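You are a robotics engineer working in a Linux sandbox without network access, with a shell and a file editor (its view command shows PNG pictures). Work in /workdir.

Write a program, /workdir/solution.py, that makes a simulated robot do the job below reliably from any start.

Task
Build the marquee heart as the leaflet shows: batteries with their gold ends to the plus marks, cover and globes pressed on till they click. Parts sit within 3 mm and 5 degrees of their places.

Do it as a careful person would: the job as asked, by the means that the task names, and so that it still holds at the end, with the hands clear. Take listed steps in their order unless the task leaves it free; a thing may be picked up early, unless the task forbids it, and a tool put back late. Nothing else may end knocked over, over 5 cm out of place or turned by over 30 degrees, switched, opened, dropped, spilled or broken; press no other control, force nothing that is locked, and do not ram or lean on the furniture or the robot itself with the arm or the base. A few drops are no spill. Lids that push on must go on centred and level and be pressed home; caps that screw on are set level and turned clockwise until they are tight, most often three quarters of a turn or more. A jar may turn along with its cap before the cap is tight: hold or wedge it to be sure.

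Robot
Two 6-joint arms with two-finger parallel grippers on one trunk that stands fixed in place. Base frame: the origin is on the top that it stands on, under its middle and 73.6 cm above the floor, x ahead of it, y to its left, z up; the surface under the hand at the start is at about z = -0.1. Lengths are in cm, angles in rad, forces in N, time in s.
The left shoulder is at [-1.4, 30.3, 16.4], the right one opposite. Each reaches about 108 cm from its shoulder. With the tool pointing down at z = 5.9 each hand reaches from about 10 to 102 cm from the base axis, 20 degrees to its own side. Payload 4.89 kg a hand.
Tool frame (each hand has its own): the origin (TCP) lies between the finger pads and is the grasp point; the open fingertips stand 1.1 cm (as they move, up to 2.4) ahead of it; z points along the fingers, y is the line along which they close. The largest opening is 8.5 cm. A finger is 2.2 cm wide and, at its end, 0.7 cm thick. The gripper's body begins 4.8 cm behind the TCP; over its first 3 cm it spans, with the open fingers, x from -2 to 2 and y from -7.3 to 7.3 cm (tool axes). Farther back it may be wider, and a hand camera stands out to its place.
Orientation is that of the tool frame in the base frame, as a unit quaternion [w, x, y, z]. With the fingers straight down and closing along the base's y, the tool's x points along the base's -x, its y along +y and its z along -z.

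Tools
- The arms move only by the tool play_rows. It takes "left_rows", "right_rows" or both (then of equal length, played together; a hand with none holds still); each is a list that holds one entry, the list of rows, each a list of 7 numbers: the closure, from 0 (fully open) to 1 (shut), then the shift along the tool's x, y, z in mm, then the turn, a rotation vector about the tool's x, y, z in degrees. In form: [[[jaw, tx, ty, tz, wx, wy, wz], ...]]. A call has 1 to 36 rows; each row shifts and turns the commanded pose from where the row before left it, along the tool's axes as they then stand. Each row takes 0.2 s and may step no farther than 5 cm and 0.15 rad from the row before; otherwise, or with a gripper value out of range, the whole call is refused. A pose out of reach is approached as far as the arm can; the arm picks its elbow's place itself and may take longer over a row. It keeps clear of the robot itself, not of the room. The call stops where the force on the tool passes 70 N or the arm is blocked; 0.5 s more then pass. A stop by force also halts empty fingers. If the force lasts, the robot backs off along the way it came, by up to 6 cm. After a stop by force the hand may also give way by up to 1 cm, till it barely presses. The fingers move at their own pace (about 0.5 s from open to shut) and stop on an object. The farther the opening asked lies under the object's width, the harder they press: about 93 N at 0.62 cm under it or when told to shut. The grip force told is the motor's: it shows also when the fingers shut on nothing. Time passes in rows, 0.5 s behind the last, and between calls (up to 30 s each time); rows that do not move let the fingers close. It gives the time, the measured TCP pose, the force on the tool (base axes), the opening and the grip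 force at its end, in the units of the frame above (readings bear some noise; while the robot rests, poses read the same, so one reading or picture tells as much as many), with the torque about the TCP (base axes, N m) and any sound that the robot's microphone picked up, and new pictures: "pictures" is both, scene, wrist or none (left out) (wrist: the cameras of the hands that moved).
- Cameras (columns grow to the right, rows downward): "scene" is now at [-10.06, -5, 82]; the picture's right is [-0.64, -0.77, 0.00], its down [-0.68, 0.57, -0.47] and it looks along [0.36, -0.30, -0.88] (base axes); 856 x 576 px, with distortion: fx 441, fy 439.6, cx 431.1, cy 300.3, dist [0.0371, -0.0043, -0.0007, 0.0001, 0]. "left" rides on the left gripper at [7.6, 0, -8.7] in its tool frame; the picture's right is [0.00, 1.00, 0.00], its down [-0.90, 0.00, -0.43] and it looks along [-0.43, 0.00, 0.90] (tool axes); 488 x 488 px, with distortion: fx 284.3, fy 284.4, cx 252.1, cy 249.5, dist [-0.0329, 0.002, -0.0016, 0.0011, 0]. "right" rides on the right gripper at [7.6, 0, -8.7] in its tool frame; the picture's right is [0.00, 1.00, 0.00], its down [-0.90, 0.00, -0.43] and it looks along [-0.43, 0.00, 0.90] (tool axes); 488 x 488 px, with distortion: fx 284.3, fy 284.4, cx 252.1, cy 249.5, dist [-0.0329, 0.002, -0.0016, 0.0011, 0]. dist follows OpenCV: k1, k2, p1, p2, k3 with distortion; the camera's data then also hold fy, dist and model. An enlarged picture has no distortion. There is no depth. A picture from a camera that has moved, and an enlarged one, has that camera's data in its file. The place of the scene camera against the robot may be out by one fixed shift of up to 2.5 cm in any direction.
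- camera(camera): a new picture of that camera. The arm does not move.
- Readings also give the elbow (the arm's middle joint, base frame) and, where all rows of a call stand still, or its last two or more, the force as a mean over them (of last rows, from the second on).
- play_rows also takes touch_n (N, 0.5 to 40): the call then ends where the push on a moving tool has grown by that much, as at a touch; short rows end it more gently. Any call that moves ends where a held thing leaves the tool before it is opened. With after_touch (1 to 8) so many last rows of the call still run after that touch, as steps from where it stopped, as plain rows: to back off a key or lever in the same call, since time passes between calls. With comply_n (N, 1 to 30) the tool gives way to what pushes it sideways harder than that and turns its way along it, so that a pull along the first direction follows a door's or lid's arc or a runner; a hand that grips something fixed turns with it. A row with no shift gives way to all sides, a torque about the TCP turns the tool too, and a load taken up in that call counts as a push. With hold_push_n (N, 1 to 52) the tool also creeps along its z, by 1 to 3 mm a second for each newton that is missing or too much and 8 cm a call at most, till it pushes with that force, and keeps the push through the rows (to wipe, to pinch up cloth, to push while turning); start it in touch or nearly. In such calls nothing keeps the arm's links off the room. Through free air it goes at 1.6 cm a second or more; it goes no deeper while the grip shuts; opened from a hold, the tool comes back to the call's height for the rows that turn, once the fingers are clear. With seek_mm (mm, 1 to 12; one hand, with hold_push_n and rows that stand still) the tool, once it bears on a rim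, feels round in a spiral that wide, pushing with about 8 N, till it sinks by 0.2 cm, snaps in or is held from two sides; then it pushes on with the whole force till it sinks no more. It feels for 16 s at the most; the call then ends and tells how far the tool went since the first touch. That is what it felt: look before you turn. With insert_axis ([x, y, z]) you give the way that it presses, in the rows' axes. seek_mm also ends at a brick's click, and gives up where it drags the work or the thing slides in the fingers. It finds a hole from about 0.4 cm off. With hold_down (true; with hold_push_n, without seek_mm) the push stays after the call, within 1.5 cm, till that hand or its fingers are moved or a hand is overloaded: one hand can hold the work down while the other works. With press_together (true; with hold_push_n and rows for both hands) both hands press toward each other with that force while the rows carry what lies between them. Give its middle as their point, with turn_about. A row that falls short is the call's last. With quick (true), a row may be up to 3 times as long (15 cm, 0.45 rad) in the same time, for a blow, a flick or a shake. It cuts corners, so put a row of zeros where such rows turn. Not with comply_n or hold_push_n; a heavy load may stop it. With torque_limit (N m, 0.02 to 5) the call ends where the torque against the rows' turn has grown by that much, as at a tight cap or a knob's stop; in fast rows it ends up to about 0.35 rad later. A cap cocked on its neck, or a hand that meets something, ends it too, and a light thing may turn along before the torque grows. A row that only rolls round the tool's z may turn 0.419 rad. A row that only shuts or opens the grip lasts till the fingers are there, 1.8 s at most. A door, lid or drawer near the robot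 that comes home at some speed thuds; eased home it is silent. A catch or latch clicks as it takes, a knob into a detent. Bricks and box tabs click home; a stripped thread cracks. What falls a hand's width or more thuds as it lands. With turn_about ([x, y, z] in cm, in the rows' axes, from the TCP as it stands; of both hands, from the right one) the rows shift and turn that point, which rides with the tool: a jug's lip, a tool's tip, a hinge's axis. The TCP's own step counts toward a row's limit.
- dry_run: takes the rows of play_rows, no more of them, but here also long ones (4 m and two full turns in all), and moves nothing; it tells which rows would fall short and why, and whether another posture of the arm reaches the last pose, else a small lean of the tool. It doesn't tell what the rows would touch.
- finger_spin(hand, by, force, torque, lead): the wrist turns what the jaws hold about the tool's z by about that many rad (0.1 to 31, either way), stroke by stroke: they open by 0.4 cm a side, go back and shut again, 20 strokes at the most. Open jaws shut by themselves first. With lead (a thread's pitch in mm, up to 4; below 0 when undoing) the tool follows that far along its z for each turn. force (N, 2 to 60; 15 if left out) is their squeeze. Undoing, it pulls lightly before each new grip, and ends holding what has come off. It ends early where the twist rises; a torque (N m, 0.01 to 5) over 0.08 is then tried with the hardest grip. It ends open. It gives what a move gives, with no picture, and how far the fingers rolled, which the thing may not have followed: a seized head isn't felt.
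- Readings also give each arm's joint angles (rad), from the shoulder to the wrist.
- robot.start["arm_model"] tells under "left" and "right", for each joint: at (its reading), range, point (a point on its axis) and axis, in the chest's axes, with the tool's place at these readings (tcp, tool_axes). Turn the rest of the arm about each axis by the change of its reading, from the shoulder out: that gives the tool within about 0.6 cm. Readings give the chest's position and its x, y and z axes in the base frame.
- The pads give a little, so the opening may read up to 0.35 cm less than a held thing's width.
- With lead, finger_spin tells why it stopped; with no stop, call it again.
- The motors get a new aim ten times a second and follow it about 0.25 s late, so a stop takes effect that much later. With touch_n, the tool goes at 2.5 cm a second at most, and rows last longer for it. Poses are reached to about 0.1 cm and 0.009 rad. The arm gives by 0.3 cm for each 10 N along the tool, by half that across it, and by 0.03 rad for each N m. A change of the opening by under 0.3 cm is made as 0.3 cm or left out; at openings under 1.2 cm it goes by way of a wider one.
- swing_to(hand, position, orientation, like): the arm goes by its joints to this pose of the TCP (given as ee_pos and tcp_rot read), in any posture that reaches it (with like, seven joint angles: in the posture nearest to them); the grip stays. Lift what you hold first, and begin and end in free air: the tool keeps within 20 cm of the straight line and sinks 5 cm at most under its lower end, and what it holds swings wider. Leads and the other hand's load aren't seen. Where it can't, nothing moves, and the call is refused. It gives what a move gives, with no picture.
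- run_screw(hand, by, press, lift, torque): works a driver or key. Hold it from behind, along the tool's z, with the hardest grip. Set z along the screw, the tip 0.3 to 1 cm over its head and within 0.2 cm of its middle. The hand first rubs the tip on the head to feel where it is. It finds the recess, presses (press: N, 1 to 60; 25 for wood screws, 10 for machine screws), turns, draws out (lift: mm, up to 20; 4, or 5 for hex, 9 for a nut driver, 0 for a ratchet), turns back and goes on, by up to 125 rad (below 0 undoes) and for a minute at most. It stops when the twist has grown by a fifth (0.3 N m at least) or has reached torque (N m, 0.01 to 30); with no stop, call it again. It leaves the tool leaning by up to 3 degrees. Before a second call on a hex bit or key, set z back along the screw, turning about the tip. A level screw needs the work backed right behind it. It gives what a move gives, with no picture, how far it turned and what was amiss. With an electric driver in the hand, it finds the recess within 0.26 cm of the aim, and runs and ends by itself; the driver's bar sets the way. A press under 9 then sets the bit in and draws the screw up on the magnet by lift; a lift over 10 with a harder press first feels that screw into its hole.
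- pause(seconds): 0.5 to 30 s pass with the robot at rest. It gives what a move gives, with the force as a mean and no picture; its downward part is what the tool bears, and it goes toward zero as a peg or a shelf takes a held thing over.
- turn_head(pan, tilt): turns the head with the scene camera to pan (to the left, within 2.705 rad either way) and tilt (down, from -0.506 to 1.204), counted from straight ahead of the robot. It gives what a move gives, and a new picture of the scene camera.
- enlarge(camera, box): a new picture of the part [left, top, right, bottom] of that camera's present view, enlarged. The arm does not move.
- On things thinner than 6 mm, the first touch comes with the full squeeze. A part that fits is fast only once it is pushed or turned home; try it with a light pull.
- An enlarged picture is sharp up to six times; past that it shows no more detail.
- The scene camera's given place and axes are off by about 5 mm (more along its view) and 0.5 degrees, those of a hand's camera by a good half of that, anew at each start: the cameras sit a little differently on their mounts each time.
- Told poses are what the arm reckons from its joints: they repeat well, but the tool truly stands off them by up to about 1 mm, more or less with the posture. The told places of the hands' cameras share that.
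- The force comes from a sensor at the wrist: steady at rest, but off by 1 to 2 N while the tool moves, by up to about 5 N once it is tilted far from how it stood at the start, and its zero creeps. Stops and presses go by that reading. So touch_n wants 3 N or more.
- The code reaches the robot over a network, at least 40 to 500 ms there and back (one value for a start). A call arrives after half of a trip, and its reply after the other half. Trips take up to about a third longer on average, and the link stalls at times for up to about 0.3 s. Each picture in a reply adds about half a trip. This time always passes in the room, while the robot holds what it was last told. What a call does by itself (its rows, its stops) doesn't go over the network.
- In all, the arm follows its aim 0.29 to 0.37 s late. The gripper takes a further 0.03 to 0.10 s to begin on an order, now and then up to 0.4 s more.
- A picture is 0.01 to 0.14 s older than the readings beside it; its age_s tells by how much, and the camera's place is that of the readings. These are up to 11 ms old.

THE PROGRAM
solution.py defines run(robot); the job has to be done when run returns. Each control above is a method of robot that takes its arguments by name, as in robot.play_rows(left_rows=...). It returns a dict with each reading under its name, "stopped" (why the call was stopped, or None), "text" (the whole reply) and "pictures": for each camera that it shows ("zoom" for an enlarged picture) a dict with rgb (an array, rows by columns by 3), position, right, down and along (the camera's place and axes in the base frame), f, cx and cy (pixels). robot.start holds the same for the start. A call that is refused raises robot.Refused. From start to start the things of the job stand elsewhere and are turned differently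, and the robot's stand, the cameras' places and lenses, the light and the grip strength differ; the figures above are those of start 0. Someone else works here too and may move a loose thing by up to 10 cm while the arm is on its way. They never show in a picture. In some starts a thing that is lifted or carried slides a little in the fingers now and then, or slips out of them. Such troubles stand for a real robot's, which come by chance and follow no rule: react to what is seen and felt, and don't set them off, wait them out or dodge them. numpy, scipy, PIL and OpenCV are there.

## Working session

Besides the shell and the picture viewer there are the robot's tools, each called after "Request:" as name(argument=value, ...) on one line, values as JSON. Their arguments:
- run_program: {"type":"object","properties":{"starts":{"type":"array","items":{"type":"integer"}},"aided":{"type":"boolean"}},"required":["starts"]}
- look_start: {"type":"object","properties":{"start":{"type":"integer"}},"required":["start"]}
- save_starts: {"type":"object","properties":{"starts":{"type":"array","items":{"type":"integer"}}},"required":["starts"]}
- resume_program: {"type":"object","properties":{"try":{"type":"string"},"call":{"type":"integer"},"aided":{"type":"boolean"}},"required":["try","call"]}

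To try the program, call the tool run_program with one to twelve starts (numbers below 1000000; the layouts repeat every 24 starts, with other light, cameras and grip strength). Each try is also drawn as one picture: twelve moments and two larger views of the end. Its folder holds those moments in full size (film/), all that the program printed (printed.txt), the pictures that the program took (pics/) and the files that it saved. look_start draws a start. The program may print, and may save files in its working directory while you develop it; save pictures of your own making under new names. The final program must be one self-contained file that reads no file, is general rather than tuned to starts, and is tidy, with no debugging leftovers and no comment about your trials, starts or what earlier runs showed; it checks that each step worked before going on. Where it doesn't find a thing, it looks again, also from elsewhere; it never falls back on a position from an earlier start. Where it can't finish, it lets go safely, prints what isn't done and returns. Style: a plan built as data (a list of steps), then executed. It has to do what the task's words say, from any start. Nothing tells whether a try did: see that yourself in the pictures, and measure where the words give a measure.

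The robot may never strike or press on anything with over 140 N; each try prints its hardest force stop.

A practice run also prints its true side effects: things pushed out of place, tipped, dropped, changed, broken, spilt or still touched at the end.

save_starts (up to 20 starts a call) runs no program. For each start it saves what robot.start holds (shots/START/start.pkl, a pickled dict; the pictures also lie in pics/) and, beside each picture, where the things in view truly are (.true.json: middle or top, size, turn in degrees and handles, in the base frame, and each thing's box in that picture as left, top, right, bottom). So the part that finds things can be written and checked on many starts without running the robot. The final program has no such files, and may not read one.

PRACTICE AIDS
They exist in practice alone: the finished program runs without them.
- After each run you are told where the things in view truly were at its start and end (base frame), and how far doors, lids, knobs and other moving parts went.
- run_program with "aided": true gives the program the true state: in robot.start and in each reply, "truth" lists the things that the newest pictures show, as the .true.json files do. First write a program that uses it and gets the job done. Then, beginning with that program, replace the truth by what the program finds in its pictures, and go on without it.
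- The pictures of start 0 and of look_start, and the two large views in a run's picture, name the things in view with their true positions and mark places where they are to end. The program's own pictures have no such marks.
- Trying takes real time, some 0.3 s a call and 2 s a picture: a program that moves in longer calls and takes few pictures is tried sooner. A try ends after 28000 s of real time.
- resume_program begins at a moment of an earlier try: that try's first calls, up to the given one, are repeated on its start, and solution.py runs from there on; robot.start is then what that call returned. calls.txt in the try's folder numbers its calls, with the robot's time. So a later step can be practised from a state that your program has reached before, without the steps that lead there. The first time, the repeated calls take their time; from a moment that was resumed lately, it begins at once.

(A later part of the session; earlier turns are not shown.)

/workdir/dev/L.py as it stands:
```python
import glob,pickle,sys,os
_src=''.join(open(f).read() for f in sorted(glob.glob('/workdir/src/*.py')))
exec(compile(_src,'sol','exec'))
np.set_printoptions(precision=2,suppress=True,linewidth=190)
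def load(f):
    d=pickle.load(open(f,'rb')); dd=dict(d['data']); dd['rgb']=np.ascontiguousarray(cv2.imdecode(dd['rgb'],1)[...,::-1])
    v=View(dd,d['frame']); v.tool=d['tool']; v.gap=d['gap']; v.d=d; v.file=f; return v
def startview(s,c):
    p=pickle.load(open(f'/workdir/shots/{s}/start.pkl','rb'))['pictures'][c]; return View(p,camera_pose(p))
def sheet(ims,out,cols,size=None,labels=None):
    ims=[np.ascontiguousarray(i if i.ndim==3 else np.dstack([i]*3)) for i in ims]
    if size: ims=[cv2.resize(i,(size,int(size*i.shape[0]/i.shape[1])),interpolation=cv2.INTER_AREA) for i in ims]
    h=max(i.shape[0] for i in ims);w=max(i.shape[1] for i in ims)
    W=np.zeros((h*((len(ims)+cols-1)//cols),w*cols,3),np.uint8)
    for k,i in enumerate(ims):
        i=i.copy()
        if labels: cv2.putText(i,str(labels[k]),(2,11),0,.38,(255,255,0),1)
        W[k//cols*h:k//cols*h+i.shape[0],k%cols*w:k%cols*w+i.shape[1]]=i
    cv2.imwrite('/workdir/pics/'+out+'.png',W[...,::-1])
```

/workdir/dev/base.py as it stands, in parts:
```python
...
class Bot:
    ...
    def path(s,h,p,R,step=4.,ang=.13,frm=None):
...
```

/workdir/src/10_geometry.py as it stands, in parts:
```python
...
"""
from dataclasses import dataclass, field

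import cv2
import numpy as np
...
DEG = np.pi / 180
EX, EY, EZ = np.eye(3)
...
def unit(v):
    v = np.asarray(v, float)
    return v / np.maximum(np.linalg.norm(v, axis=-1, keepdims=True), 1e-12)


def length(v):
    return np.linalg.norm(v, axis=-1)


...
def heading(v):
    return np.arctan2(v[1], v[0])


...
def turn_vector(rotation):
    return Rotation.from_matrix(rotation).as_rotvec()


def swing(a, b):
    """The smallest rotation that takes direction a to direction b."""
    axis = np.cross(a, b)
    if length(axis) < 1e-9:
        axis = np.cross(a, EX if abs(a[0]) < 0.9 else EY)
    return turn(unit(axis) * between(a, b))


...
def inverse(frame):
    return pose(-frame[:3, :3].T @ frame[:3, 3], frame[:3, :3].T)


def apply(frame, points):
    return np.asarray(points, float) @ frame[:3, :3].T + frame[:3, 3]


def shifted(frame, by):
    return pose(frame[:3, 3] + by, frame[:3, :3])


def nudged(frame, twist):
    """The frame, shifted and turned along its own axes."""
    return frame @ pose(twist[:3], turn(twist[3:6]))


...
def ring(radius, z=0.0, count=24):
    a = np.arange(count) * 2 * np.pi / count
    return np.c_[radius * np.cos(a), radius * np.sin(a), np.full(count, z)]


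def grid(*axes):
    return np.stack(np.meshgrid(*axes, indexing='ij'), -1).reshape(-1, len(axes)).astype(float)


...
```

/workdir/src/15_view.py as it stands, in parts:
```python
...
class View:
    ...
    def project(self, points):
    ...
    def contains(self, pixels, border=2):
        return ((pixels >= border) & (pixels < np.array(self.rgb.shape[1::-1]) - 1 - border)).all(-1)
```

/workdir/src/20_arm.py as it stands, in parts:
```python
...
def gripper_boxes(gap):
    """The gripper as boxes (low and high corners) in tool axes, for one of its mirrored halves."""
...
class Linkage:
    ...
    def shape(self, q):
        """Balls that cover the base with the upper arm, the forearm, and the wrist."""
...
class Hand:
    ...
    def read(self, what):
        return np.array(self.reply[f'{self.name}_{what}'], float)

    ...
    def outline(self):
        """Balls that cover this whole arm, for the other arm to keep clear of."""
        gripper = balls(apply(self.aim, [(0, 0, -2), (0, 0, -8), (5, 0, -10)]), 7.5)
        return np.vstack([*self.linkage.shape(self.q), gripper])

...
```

View /workdir/pics/a.png

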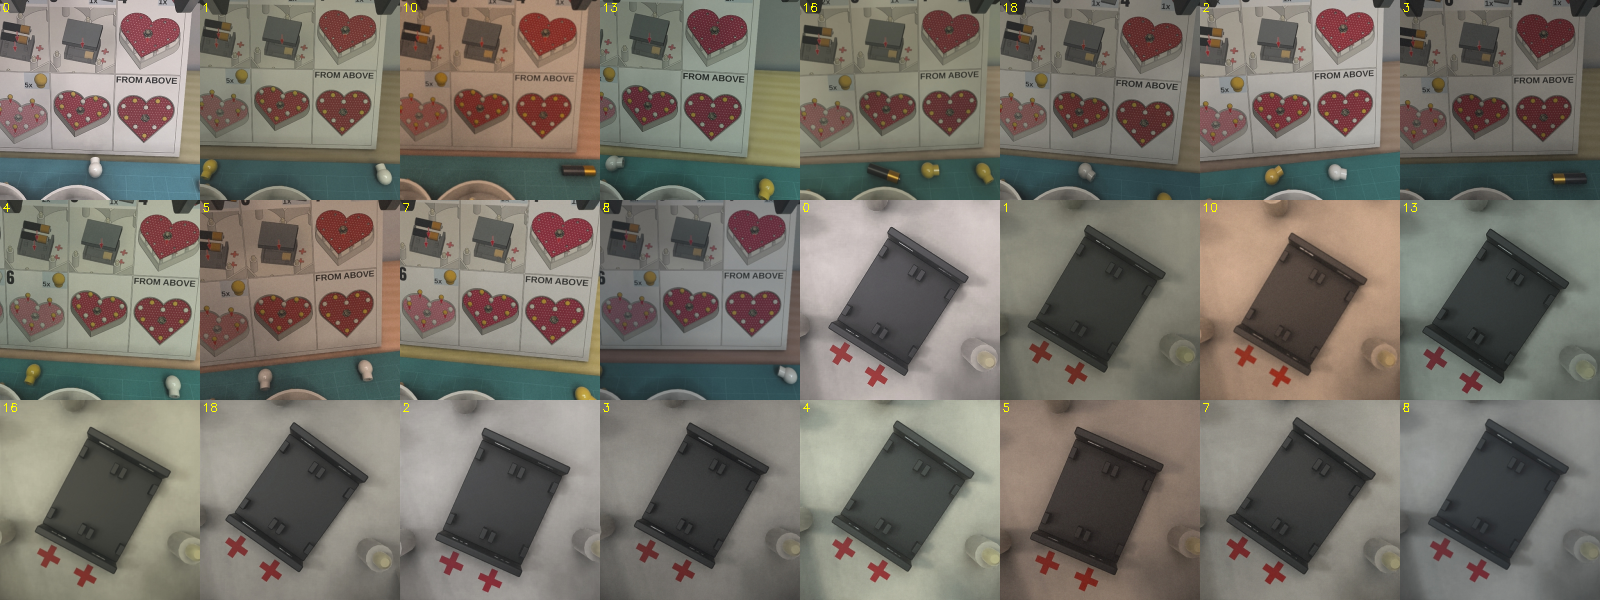

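View /workdir/pics/b.png

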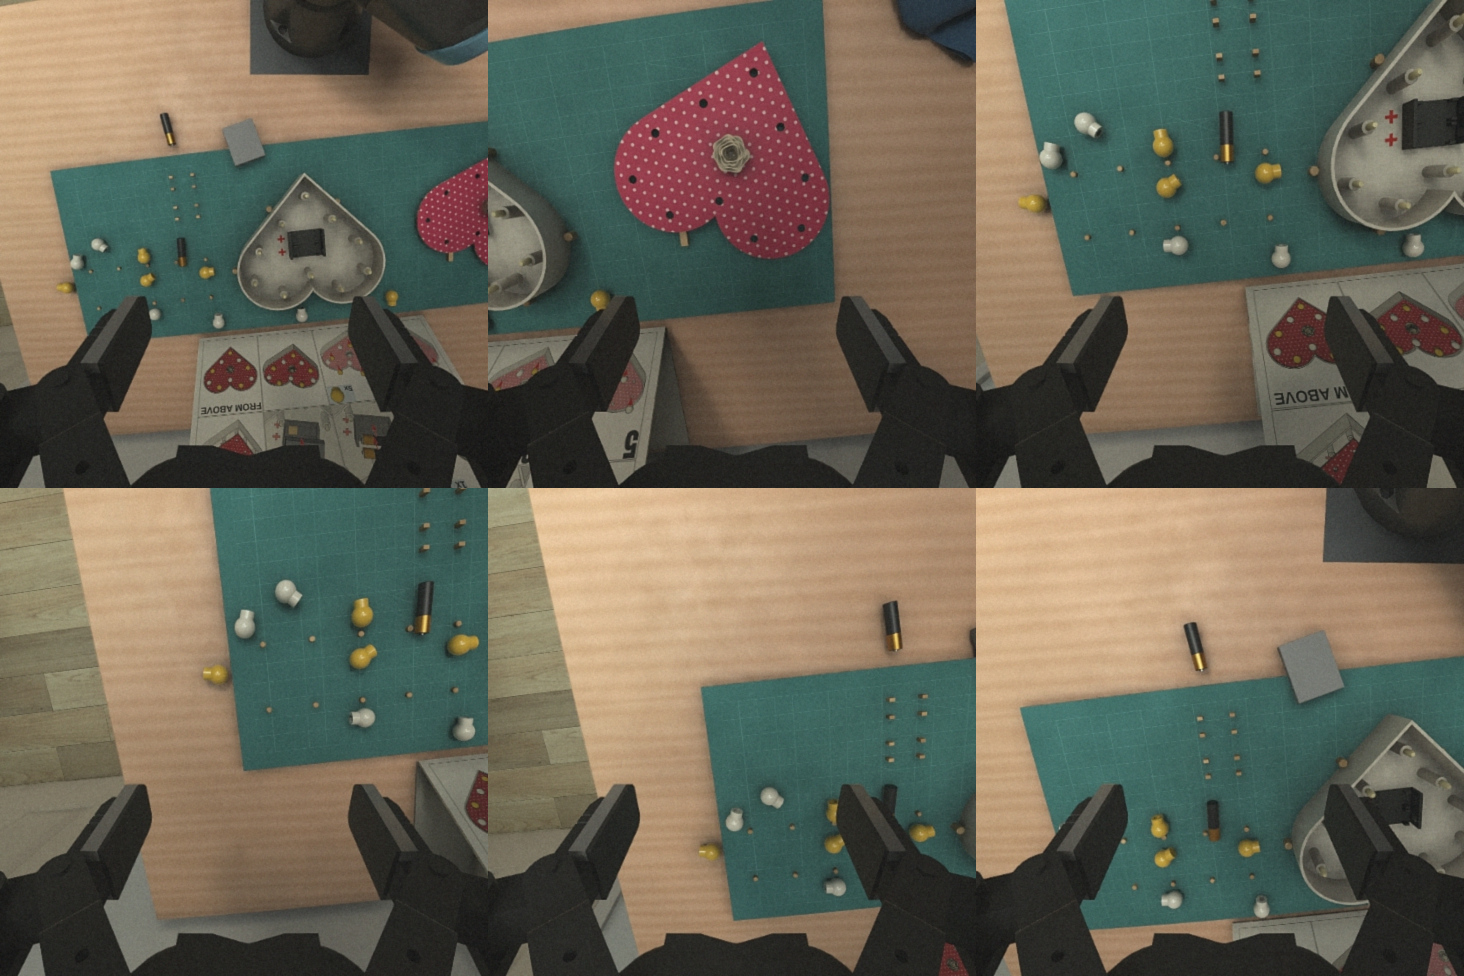

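```bash
cd /workdir; python3 - <<'E'
s=open('src/15_view.py').read()
s=s.rstrip()+'''

    def shows(self, points, border=2):
        """Which points lie in the picture and are not hidden by the hand's own fingers."""
        points = np.asarray(points, float)
        seen = self.contains(self.project(points), border)
        if self.tool is not None:
            boxes = gripper_boxes(self.gap)[:5] + np.array([[-0.05], [0.05]])
            for side in ((1, 1, 1), (1, -1, 1)):
                eye, local = apply(inverse(self.tool), self.eye) * side, apply(inverse(self.tool), points) * side
                for box in boxes:
                    seen &= ~behind_box(eye, local, *box)
        return seen

    @cached_property
    def tones(self):
        """Log brightness, redness (against green) and yellowness (green against blue) of each pixel."""
        r, g, b = np.moveaxis(np.log(cv2.GaussianBlur(self.rgb.astype(np.float32), (0, 0), 0.9) + 10), -1, 0)
        return np.dstack([(r + 2 * g + b) / 4, r - g, g - b])

    def sample(self, pixels, image=None):
        image = self.tones if image is None else image
        flat = np.asarray(pixels, np.float32).reshape(-1, 2)
        padded = np.resize(flat, (len(flat) // 256 + 1, 256, 2))
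        values = cv2.remap(image, padded, None, cv2.INTER_LINEAR, borderMode=cv2.BORDER_REPLICATE)
        return values.reshape((-1,) + image.shape[2:])[:len(flat)].reshape(np.shape(pixels)[:-1] + image.shape[2:])


def behind_box(eye, points, low, high):
    """Which of the sight lines from the eye to the points pass through the box."""
    span = points - eye
    span = np.where(np.abs(span) < 1e-9, 1e-9, span)
    a, b = (low - eye) / span, (high - eye) / span
    return np.maximum(np.minimum(a, b).max(-1), 0) < np.minimum(np.maximum(a, b).min(-1), 1)


# ---------------------------------------------------------------- fitting outlines to pictures

def strokes(corners, shade=0, step=0.3, closed=True):
    """Cuts a polygon into rows of start, end and shade (1: lighter inside, -1: darker, 0: either)."""
    corners = np.asarray(corners, float)
    rows = []
    for a, b in zip(corners, np.roll(corners, -1, 0)[:len(corners) if closed else -1]):
        cuts = np.linspace(a, b, max(1, round(length(b - a) / step)) + 1)
        rows.append(np.c_[cuts[:-1], cuts[1:], np.full(len(cuts) - 1, shade)])
    return np.vstack(rows)


def middles(lines):
    return (lines[:, :3] + lines[:, 3:6]) / 2


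def flattened(points, eye):
    """The points as an eye that looks at the origin sees them."""
    local = (points - eye) @ swing(EZ, unit(-eye))
    return (100 * local[:, :2] / local[:, 2:]).astype(np.float32)


def silhouette(corners, eye):
    return corners[cv2.convexHull(flattened(corners, eye), returnPoints=False)[:, 0]]


def find_edges(view, frame, lines, reach):
    """Looks across each stroke for an edge within reach (cm) of where the frame puts it."""
    world = apply(frame, middles(lines))
    scale = view.scale(world.mean(0))
    steps = max(3, int(np.ceil(reach * scale)))
    lines = lines[view.shows(world, min(steps, 8))]
    if not len(lines):
        return None
    a, b = view.project(apply(frame, lines[:, :3])), view.project(apply(frame, lines[:, 3:6]))
    normal = unit(b - a) @ np.array([[0.0, 1], [-1, 0]])
    offsets = np.arange(-steps - 3, steps + 4)
    along = a[:, None] + np.array([0.2, 0.5, 0.8])[:, None] * (b - a)[:, None]
    profile = view.sample(along[:, :, None] + offsets[:, None] * normal[:, None, None]).mean(1)
    slope = ndimage.gaussian_filter1d(profile, 1.0, axis=1, order=1)[:, 2:-2]
    offsets, shade = offsets[2:-2], lines[:, 6:]
    strength = np.where(shade == 0, length(slope * (1, 1.5, 1.5)), -shade * slope[..., 0])
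    inner = strength[:, 1:-1]
    peaks = np.where((inner >= strength[:, :-2]) & (inner >= strength[:, 2:]), inner, 0)
    best = 1 + np.argmax(peaks * (1 - 0.5 * (offsets[1:-1] / steps) ** 2), axis=1)
    left, top, right = (strength[np.arange(len(lines)), best + k] for k in (-1, 0, 1))
    offset = offsets[best] + np.clip(0.5 * (right - left) / np.maximum(2 * top - left - right, 1e-6), -0.5, 0.5)
    found = (top > 0.012) & (top >= left) & (top >= right)
    return Edges(view, middles(lines), (a + b) / 2 + offset[:, None] * normal, normal / scale, found)


@dataclass
class Edges:
    """Points of a model's outline, and where one view shows them."""
    view: View
    points: np.ndarray
    pixels: np.ndarray
    normals: np.ndarray
    found: np.ndarray

    def errors(self, frame):
        return ((self.view.project(apply(frame, self.points)) - self.pixels) * self.normals).sum(1)


def fit_outline(views, outline, frame, reaches, spread=(1, 1, 1, 0.5, 0.5, 0.5), calibrate=False):
    """Moves a model's frame till its outline lies on the edges in the views.

    outline(eye) gives the strokes as seen from a point in the model's axes, and spread how
    far the first frame may be out. With calibrate, the camera's place on the hand is fitted
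    too and the views are corrected. Returns the frame and the share of the outline found.
    """
    first, cameras = frame, [view.frame for view in views]
    spread = np.r_[spread, (0.4, 0.4, 0.4, 0.006, 0.006, 0.006) if calibrate else ()]
    x, share = np.zeros(len(spread)), 0.0

    def errors(x, edges):
        if calibrate:
            for view, camera in zip(views, cameras):
                view.frame = nudged(camera, x[6:])
        return np.concatenate([e.errors(nudged(first, x)) for e in edges])

    for reach in reaches:
        edges = [find_edges(view, frame, outline(apply(inverse(frame), view.eye)), reach) for view in views]
        edges = [e for e in edges if e is not None]
        if not edges:
            return frame, 0.0
        found = np.concatenate([e.found for e in edges])
        base = errors(x, edges)
        slopes = np.array([errors(x + 1e-4 * step, edges) - base for step in np.eye(len(x))]).T / 1e-4
        move = np.zeros(len(x))
        for width in reach * np.array([1, 0.5, 0.3, 0.2, 0.2]):
            weight = found / (1 + ((base + slopes @ move) / width) ** 2) ** 2 / 0.05 ** 2
            move = -np.linalg.solve((slopes.T * weight) @ slopes + np.diag(spread ** -2.0),
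                                    (slopes.T * weight) @ base + x / spread ** 2)
        x = x + move
        frame = nudged(first, x)
        tolerance = np.maximum(0.03, 0.9 * np.concatenate([length(e.normals) for e in edges]))
        share = float(np.sum(found & (np.abs(errors(x, edges)) < tolerance)) / max(len(found), 12))
    return frame, share


'''
open('src/15_view.py','w').write(s)
s=open('src/10_geometry.py').read()
s=s.replace("from dataclasses import dataclass, field\n","from dataclasses import dataclass, field\nfrom functools import cached_property\n")
open('src/10_geometry.py','w').write(s)
E
cat > dev/m6.py <<'E'
from L import *
def heart(cx,cy,R,tip,z,n=40):
    c=np.array([cx,cy]); t=np.array([tip,0.]); d=length(c-t)
    a0=heading(c-t)+np.arcsin(R/d)+np.pi/2; a1=-np.arcsin(cy/R)
    a=np.linspace(a1,a0,n); arc=c+R*np.c_[np.cos(a),np.sin(a)]
    half=np.vstack([arc,np.linspace(arc[-1],t,25)[1:]])
    p=np.vstack([half,(half*(1,-1))[-2:0:-1]])
    return np.c_[p,np.full(len(p),z)]
def plus(c,L,w,z):
    q=np.array([(L,-w),(L,w),(w,w)]); p=np.vstack([q@np.linalg.matrix_power(np.array([[0,1],[-1,0]]),k) for k in range(4)])+c
    return np.c_[p,np.full(12,z)]
names='cx cy R tip z cx2 cy2 R2 tip2 px py L w bx by bz sx sy'.split()
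P=np.array([3.4,5.3,6.5,-11.3,4.1,3.4,5.3,6.2,-10.9,1.15,-4.05,.64,.16,2.3,2.95,2.2,2.2,.5])
def model(P,eye):
    cx,cy,R,tip,z,cx2,cy2,R2,tip2,px,py,L,w,bx,by,bz,sx,sz=P
    o=[strokes(heart(cx,cy,R,tip,z),1,9),strokes(heart(cx2,cy2,R2,tip2,z),-1,9),strokes(plus((px,py),L,w,.32),0,9),strokes(plus((-px,py),L,w,.32),0,9)]
    for s in(1,-1):
        zz=bz if s*eye[1]<by else .3
        o.append(strokes(np.linspace((s*2,s*by,zz),(-s*2,s*by,zz),9),-1,9,False))
        zz=sz if s*eye[0]<sx else .3
        o.append(strokes(np.linspace((s*sx,-s*1,zz),(s*sx,s*1,zz),6),-1,9,False))
    return np.vstack(o)
if __name__=='__main__':
  runs=[]
  for d in sorted(glob.glob('runs/009*')):
    vs=[load(f) for f in sorted(glob.glob(d+'/*shellz.pkl')+glob.glob(d+'/*box.pkl'))]
    runs.append([vs,vs[0].d['kit'],[v.frame for v in vs]])
  for it in range(4):
    J=[];b=[]
    for r in runs:
        vs=r[0]
        for v,c in zip(vs,r[2]): v.frame=c
        r[1],sh=fit_outline(vs,lambda e:model(P,e),r[1],(.6,.4,.25,.15,.15),calibrate=True)
        c=inverse(r[2][0])@vs[0].frame
        if it==3: print(vs[0].file[9:16],round(sh,2),apply(inverse(vs[0].d['kit']),r[1][:3,3]),turn_vector(vs[0].d['kit'][:3,:3].T@r[1][:3,:3])/DEG,'cal',c[:3,3],turn_vector(c[:3,:3])/DEG)
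        E=[]
        for v in vs:
            eye=apply(inverse(r[1]),v.eye); m=model(P,eye); e=find_edges(v,r[1],m,.15); idx=[np.argmin(length(middles(m)-p)) for p in e.points]; E.append((e,eye,idx))
        cams=[v.frame for v in vs]
        def res(x):
            o=[]
            for (e,eye,idx),c in zip(E,cams):
                e.view.frame=nudged(c,x[6:12]); e.points=middles(model(P+x[12:],eye))[idx]; o.append(e.errors(nudged(r[1],x))*e.found)
            return np.concatenate(o)
        x=np.zeros(12+len(P)); r0=res(x); j=np.array([res(x+1e-4*s)-r0 for s in np.eye(len(x))]).T/1e-4; res(x)
        w=1/(1+(r0/.04)**2); j*=w[:,None]; r0=r0*w
        j=np.vstack([j,np.diag(np.r_[np.zeros(6),[.1]*3,[6]*3,np.zeros(len(P))])]); r0=np.r_[r0,np.zeros(len(x))]
        Q=np.linalg.qr(j[:,:12])[0]; J.append(j[:,12:]-Q@(Q.T@j[:,12:])); b.append(r0-Q@(Q.T@r0))
    J=np.vstack(J);b=np.hstack(b); P=P-np.linalg.solve(J.T@J+.1*np.eye(len(P)),J.T@b); print(round(b.std(),4),dict(zip(names,np.round(P,3).tolist())))
  pickle.dump({os.path.dirname(r[0][0].file):(r[1],inverse(r[2][0])@r[0][0].frame) for r in runs},open('dev/cal.pkl','wb'))
E
time python3 dev/m6.py
```

```text
0.0146 {'cx': 3.476, 'cy': 5.374, 'R': 6.593, 'tip': -11.48, 'z': 4.196, 'cx2': 3.479, 'cy2': 5.377, 'R2': 6.259, 'tip2': -11.006, 'px': 1.144, 'py': -4.08, 'L': 0.621, 'w': 0.159, 'bx': 2.3, 'by': 2.973, 'bz': 2.132, 'sx': 2.29, 'sy': 0.506}
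0.0087 {'cx': 3.486, 'cy': 5.386, 'R': 6.608, 'tip': -11.509, 'z': 4.261, 'cx2': 3.489, 'cy2': 5.389, 'R2': 6.268, 'tip2': -11.023, 'px': 1.147, 'py': -4.09, 'L': 0.622, 'w': 0.159, 'bx': 2.3, 'by': 2.969, 'bz': 2.197, 'sx': 2.301, 'sy': 0.529}
0.0079 {'cx': 3.489, 'cy': 5.389, 'R': 6.612, 'tip': -11.517, 'z': 4.282, 'cx2': 3.492, 'cy2': 5.393, 'R2': 6.271, 'tip2': -11.028, 'px': 1.148, 'py': -4.094, 'L': 0.624, 'w': 0.16, 'bx': 2.3, 'by': 2.968, 'bz': 2.219, 'sx': 2.304, 'sy': 0.539}
start0/ 0.98 [ 0.07 -0.03  0.17] [-0.04 -0.06 -0.44] cal [ 0.28  0.06 -0.31] [ 0.13 -0.33  0.22]
start1/ 0.95 [0.07 0.06 0.23] [ 0.06 -0.38 -0.79] cal [ 0.28  0.04 -0.54] [-0.18 -0.05  0.46]
start10 0.98 [0.02 0.06 0.06] [ 0.07  0.06 -0.19] cal [ 0.05 -0.07 -0.99] [0.24 0.   0.1 ]
start13 0.97 [-0.05  0.04  0.16] [ 0.06  0.   -0.34] cal [ 0.17 -0.31  0.44] [0.26 0.14 0.35]
start16 0.98 [ 0.04 -0.08  0.02] [-0.01  0.04 -0.33] cal [-0.11  0.05 -0.24] [-0.02 -0.03  0.15]
start18 0.99 [-0.09 -0.04  0.14] [ 0.04  0.02 -0.64] cal [ 0.04  0.19 -0.28] [0.06 0.08 0.16]
start2/ 0.98 [-0.06 -0.    0.16] [-0.1  -0.01 -0.69] cal [-0.12 -0.19  0.19] [ 0.03 -0.13  0.17]
start3/ 0.99 [ 0.06 -0.    0.06] [-0.   -0.01  0.08] cal [-0.06  0.23 -0.4 ] [-0.03  0.21  0.06]
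start4/ 0.98 [0.05 0.04 0.2 ] [-0.02 -0.1  -0.49] cal [-0.    0.02 -0.14] [-0.37 -0.12 -0.07]
start5/ 0.98 [ 0.04 -0.02  0.13] [-0.02 -0.15 -0.05] cal [ 0.26 -0.06  0.15] [ 0.07 -0.03  0.37]
start7/ 0.98 [-0.02  0.01  0.01] [ 0.11  0.11 -0.12] cal [-0.17  0.1   0.71] [ 0.07  0.35 -0.02]
start8/ 0.97 [-0.06  0.    0.23] [0.04 0.08 0.1 ] cal [-0.05  0.07 -0.08] [-0.36  0.32  0.09]
0.0078 {'cx': 3.489, 'cy': 5.39, 'R': 6.613, 'tip': -11.52, 'z': 4.288, 'cx2': 3.492, 'cy2': 5.394, 'R2': 6.272, 'tip2': -11.029, 'px': 1.148, 'py': -4.095, 'L': 0.625, 'w': 0.16, 'bx': 2.3, 'by': 2.968, 'bz': 2.226, 'sx': 2.305, 'sy': 0.542}
real	0m42.041s
user	0m46.806s
sys	0m0.216s
```

```bash
cd /workdir; cat >> dev/L.py <<'E'
def calrun(d):
    kit,c=pickle.load(open('/workdir/dev/cal.pkl','rb'))[d]; kit=shifted(kit,-.1*EZ)
    def ld(pat):
        o=[load(f) for f in sorted(glob.glob(d+'/*'+pat+'.pkl'))]
        for v in o: v.frame=v.frame@c
        return o
    return kit,ld
RUNS=sorted(glob.glob('runs/009*'))
E
cat > dev/m7.py <<'E'
from L import *
def avg(pat,us,vs,z):
    X=grid(us,vs,[z]); S=0;N=0
    for d in RUNS:
        kit,ld=calrun(d)
        for v in ld(pat):
            W=apply(kit,X); m=v.shows(W); S=S+v.sample(v.project(W),v.rgb)*m[:,None].astype(float); N=N+m
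    return np.clip(1.3*S/np.maximum(N,1)[:,None],0,255).reshape(len(us),len(vs),3).astype(np.uint8)
a=avg('survey',np.arange(24,-24,-.08),np.arange(48,-64,-.08),.8)
b=avg('shellz',np.arange(11,-11,-1/32),np.arange(11,-11,-1/32),4.8)
c=avg('shellz',np.arange(11,-11,-1/32),np.arange(11,-11,-1/32),3.4)
cv2.imwrite('pics/a.png',np.vstack([np.pad(a,((0,0),(0,8),(0,0))),np.hstack([b,c])])[...,::-1])
g=cv2.GaussianBlur(b.astype(np.float32).sum(2),(0,0),4)-cv2.GaussianBlur(b.astype(np.float32).sum(2),(0,0),8)
for u,v in[(4.8,0),(7.8,4.7),(5.2,9.2),(0,7.7),(-3.9,4),(-7.8,0)]:
    for s in(1,-1):
        i,j=int((11-u)*32),int((11-s*v)*32); w=g[i-14:i+15,j-14:j+15]; k=np.unravel_index(w.argmax(),w.shape); print(np.array([11-(i-14+k[0])/32,11-(j-14+k[1])/32]),end=' ')
    print()
r=a[...,0].astype(float)-a[...,1]; m=(r>-12).astype(np.uint8); n,l,st,ce=cv2.connectedComponentsWithStats(m)
for i in range(1,n):
    if 8<st[i,4]<3000: print((round(24-ce[i,1]*.08,2).item(),round(48-ce[i,0]*.08,2).item()),st[i,[3,2]]*.08,end='; ')
E
python3 dev/m7.py
```

```text
[ 4.84 -0.03] [ 4.84 -0.03] 
[7.75 4.72] [ 7.72 -4.75] 
[5.19 9.34] [ 5.16 -9.34] 
[0.03 8.03] [ 0.03 -8.03] 
[-3.97  4.  ] [-4. -4.] 
[-8.  0.] [-8.  0.] 
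(7.97, -17.69) [0.64 0.72]; (7.96, -22.81) [0.64 0.72]; (7.99, -27.96) [0.56 0.64]; (7.98, -33.1) [0.56 0.64]; (7.98, -38.23) [0.64 0.64]; (0.99, -17.66) [0.64 0.64]; (0.98, -22.78) [0.64 0.56]; (0.94, -27.95) [0.64 0.48]; (1.01, -33.14) [0.48 0.56]; (0.97, -38.24) [0.56 0.4 ]; (-3.23, -15.33) [1.76 1.44]; (-4.59, 20.01) [0.48 0.48]; (-6.52, -17.8) [0.72 0.8 ]; (-6.52, -21.36) [0.64 0.72]; (-8.39, -17.78) [0.64 0.72]; (-8.43, -21.36) [0.64 0.72]; (-11.5, -17.76) [0.56 0.72]; (-11.49, -21.35) [0.64 0.72]; (-13.44, -17.78) [0.56 0.72]; (-13.44, -21.38) [0.56 0.72]; (-22.85, 32.29) [0.48 0.32]; (-23.2, 31.72) [0.4  0.56]; 
```

View /workdir/pics/a.png

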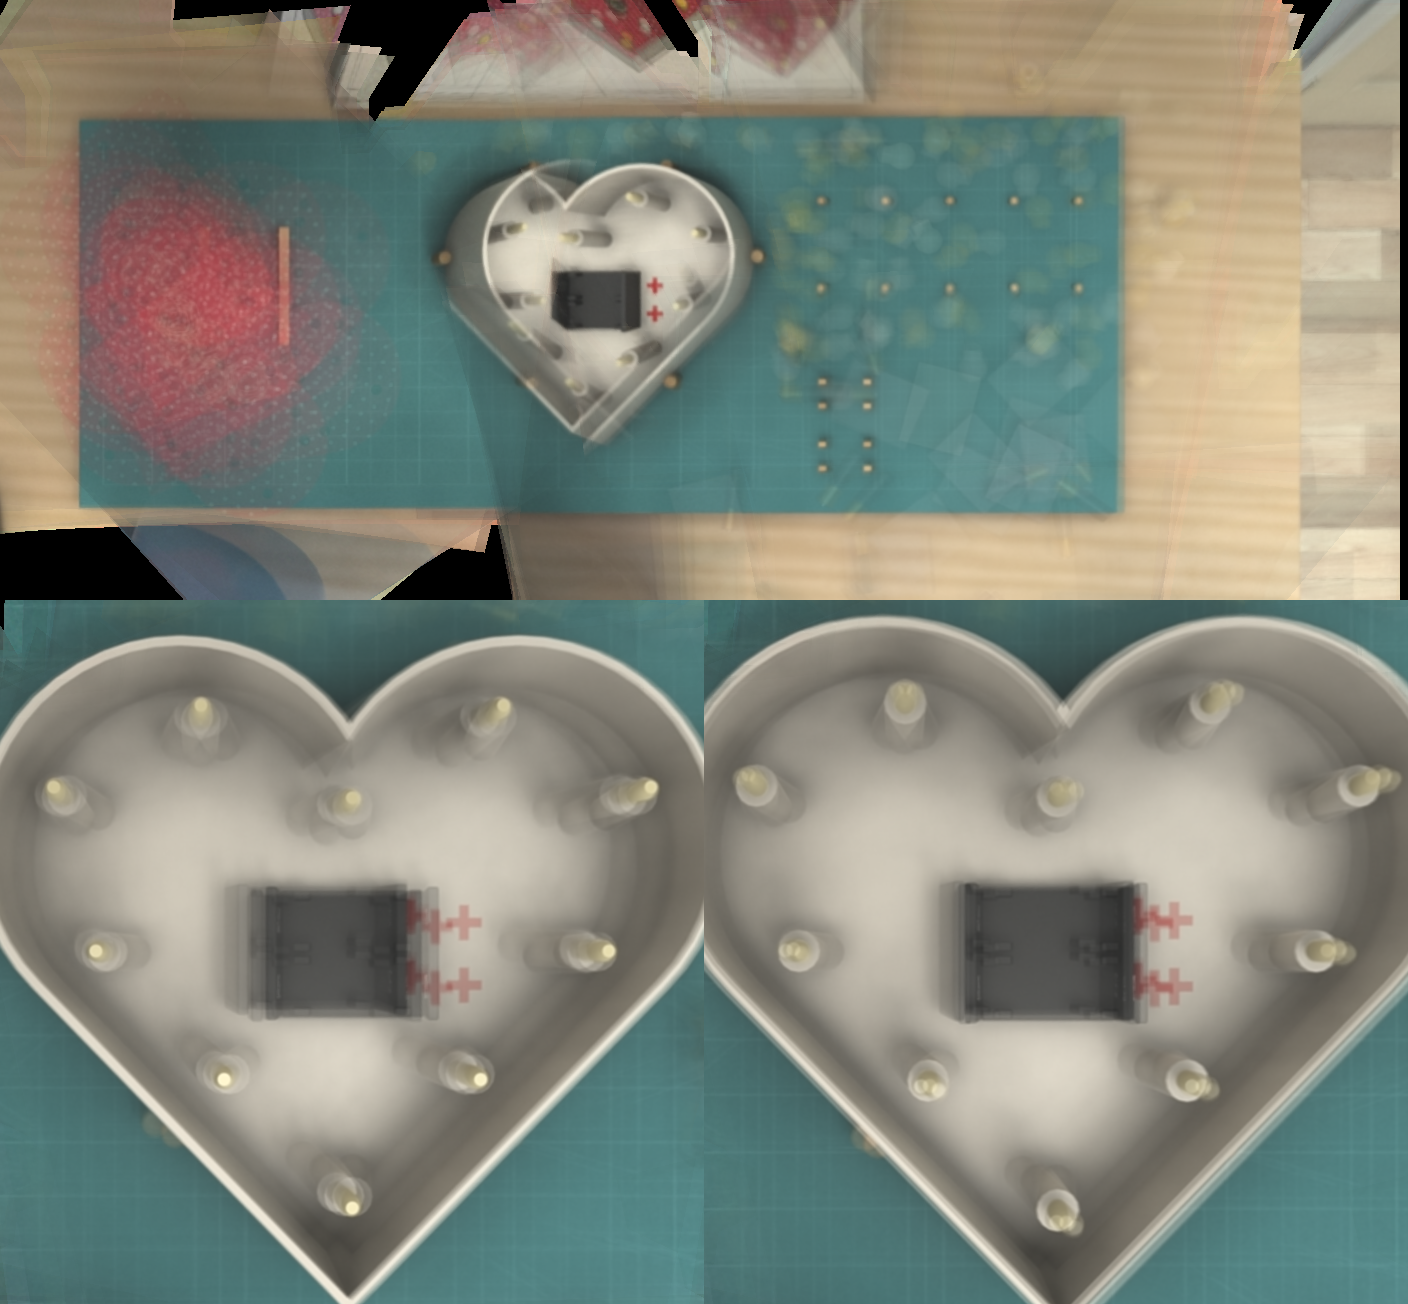

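```bash
cd /workdir; cat > dev/m8.py <<'E'
from L import *
M=grid(np.arange(-15,14,.5),np.r_[np.arange(-41,-14,.5),np.arange(14,18,.5)],[0])
for d in RUNS:
    kit,ld=calrun(d); th=list(pickle.load(open(d+'/things.pkl','rb')).values())
    def med(v,W):
        m=v.shows(W); return np.median(v.sample(v.project(W[m])),0) if m.sum()>len(W)*.02 else None
    def st(vs,W):
        o=np.array([x for x in (med(v,W) for v in vs) if x is not None]); return np.median(o,0),o.std(0)
    w,ws=st(ld('shellz')+ld('box'),apply(kit,ring(5.6,.4)))
    mz,mzs=st(ld('A')+ld('shellz'),apply(kit,M)); mw,mws=st(ld('survey')+ld('shell'),apply(kit,M)); ww=st(ld('shell'),apply(kit,ring(5.6,.4)))[0]
    tb=st(ld('survey'),apply(kit,grid(np.arange(-20,15,.5),np.arange(-50,-45,.5),[-.9])))[0]-mw+mz
    g=np.array([med(v,v.d['target']+ring(.3)) for v in ld('globeA')])-w; y=g[:,2]>.4
    cv=med(ld('coverA')[0],ld('coverA')[0].d['target']+ring(1))-w; ba=med(ld('batteryA')[0],ld('batteryA')[0].d['target']+ring(.4))-w; f=ld('face'); fa=med(f[0],f[0].d['target']+ring(5))-w if f else 0
    print(d[14:].ljust(2),'W',w,'sd z',mzs,'sd w',mws,'mat',mz-w,'tab',tb-w,'\n     wg',g[~y].mean(0),g[~y].std(0),'yg',g[y].mean(0),g[y].std(0),'cov',cv,'bat',ba,'face',fa)
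im=[];lb=[]
for d in RUNS:
    kit,ld=calrun(d)
    for v in ld('globeA')+ld('batteryA')+ld('coverA'):
        p=apply(inverse(kit),v.d['target'])
        if abs(p[1])>41.5 or abs(p[0]+1)>15.5: im.append(v.rgb); lb.append(d[14:])
sheet(im[:40],'a',10,150,lb[:40])
E
python3 dev/m8.py
```

```text
0  W [5.27 0.05 0.01] sd z [0.07 0.01 0.  ] sd w [0.05 0.   0.  ] mat [-0.46 -0.38 -0.1 ] tab [-0.13  0.03  0.19] 
     wg [ 0.11 -0.02  0.01] [0.07 0.01 0.  ] yg [-0.1   0.1   0.62] [0.04 0.   0.01] cov [-0.23 -0.04 -0.05] bat [-0.92 -0.05 -0.06] face [-0.57  0.67 -0.02]
1  W [4.89 0.01 0.1 ] sd z [0.07 0.01 0.  ] sd w [0.05 0.01 0.01] mat [-0.47 -0.32 -0.1 ] tab [-0.06  0.13  0.09] 
     wg [ 0.25 -0.02  0.01] [0.09 0.01 0.01] yg [-0.06  0.12  0.75] [0.1  0.   0.04] cov [-0.24 -0.06 -0.06] bat [-0.94 -0.04 -0.05] face [-0.51  0.67 -0.12]
10 W [5.   0.18 0.17] sd z [0.05 0.01 0.  ] sd w [0.06 0.   0.  ] mat [-0.46 -0.42 -0.1 ] tab [-0.02  0.22  0.03] 
     wg [ 0.13 -0.01 -0.02] [0.05 0.   0.  ] yg [-0.2   0.14  0.66] [0.05 0.   0.02] cov [-0.15 -0.05 -0.09] bat [-0.86 -0.04 -0.1 ] face [-0.55  0.68 -0.04]
13 W [ 4.96 -0.07  0.06] sd z [0.07 0.03 0.01] sd w [0.06 0.02 0.  ] mat [-0.47 -0.42 -0.03] tab [0.07 0.06 0.25] 
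     wg [ 0.13 -0.02  0.  ] [0.11 0.01 0.01] yg [-0.2   0.15  0.69] [0.1  0.01 0.06] cov [-0.24 -0.04 -0.06] bat [-0.96 -0.02 -0.05] face [-0.62  0.72 -0.2 ]
16 W [4.99 0.01 0.14] sd z [0.1  0.02 0.01] sd w [0.05 0.01 0.01] mat [-0.54 -0.37 -0.06] tab [-0.09  0.18  0.06] 
     wg [ 0.05 -0.02  0.  ] [0.08 0.01 0.  ] yg [-0.24  0.11  0.59] [0.06 0.   0.02] cov [-0.27 -0.04 -0.06] bat [-1.   -0.02 -0.07] face [-0.54  0.71 -0.08]
18 W [4.96 0.02 0.06] sd z [0.06 0.03 0.  ] sd w [0.07 0.   0.  ] mat [-0.58 -0.37 -0.1 ] tab [-0.23  0.11  0.12] 
     wg [-0.21  0.01  0.03] [0.47 0.03 0.05] yg [-0.27  0.14  0.66] [0.04 0.   0.03] cov [-0.24 -0.04 -0.07] bat [-0.95 -0.04 -0.1 ] face 0
2  W [5.07 0.02 0.02] sd z [0.07 0.02 0.01] sd w [0.05 0.01 0.01] mat [-0.52 -0.47 -0.02] tab [-0.14  0.14  0.11] 
     wg [ 0.19 -0.02  0.  ] [0.05 0.01 0.  ] yg [-0.18  0.16  0.65] [0.07 0.01 0.01] cov [-0.16 -0.04 -0.06] bat [-1.02 -0.03 -0.06] face [-0.68  0.76 -0.12]
3  W [4.85 0.02 0.04] sd z [0.06 0.02 0.  ] sd w [0.1  0.01 0.  ] mat [-0.53 -0.34 -0.05] tab [-0.27  0.1   0.17] 
     wg [ 0.16 -0.01  0.01] [0.06 0.01 0.  ] yg [-0.09  0.13  0.59] [0.05 0.01 0.02] cov [-0.27 -0.03 -0.05] bat [-0.81 -0.03 -0.08] face [-0.67  0.73 -0.14]
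4  W [ 5.13 -0.02  0.09] sd z [0.07 0.02 0.01] sd w [0.04 0.01 0.01] mat [-0.56 -0.45 -0.04] tab [-0.    0.16  0.16] 
     wg [ 0.07 -0.03  0.01] [0.06 0.01 0.01] yg [-0.28  0.11  0.78] [0.05 0.01 0.02] cov [-0.33 -0.07 -0.07] bat [-1.08 -0.03 -0.07] face [-0.79  0.79 -0.25]
5  W [4.89 0.13 0.11] sd z [0.08 0.02 0.  ] sd w [0.05 0.01 0.  ] mat [-0.43 -0.44 -0.07] tab [0.11 0.16 0.09] 
     wg [ 0.2  -0.01 -0.  ] [0.09 0.   0.01] yg [-0.13  0.15  0.77] [0.04 0.01 0.04] cov [-0.11 -0.04 -0.07] bat [-0.9  -0.05 -0.09] face [-0.43  0.73 -0.22]
7  W [5.1  0.02 0.07] sd z [0.09 0.01 0.01] sd w [0.05 0.   0.01] mat [-0.65 -0.44 -0.05] tab [-0.14  0.03  0.33] 
     wg [-0.02 -0.02 -0.01] [0.05 0.   0.01] yg [-0.36  0.14  0.68] [0.1  0.   0.04] cov [-0.28 -0.05 -0.08] bat [-1.14 -0.04 -0.09] face [-0.46  0.74 -0.15]
8  W [ 4.96 -0.01  0.01] sd z [0.07 0.01 0.  ] sd w [0.07 0.01 0.  ] mat [-0.53 -0.39 -0.07] tab [-0.09  0.09  0.07] 
     wg [-0.1  -0.02  0.  ] [0.38 0.01 0.  ] yg [-0.19  0.17  0.59] [0.06 0.   0.04] cov [-0.22 -0.06 -0.05] bat [-0.95 -0.05 -0.07] face [-0.61  0.67 -0.21]
```

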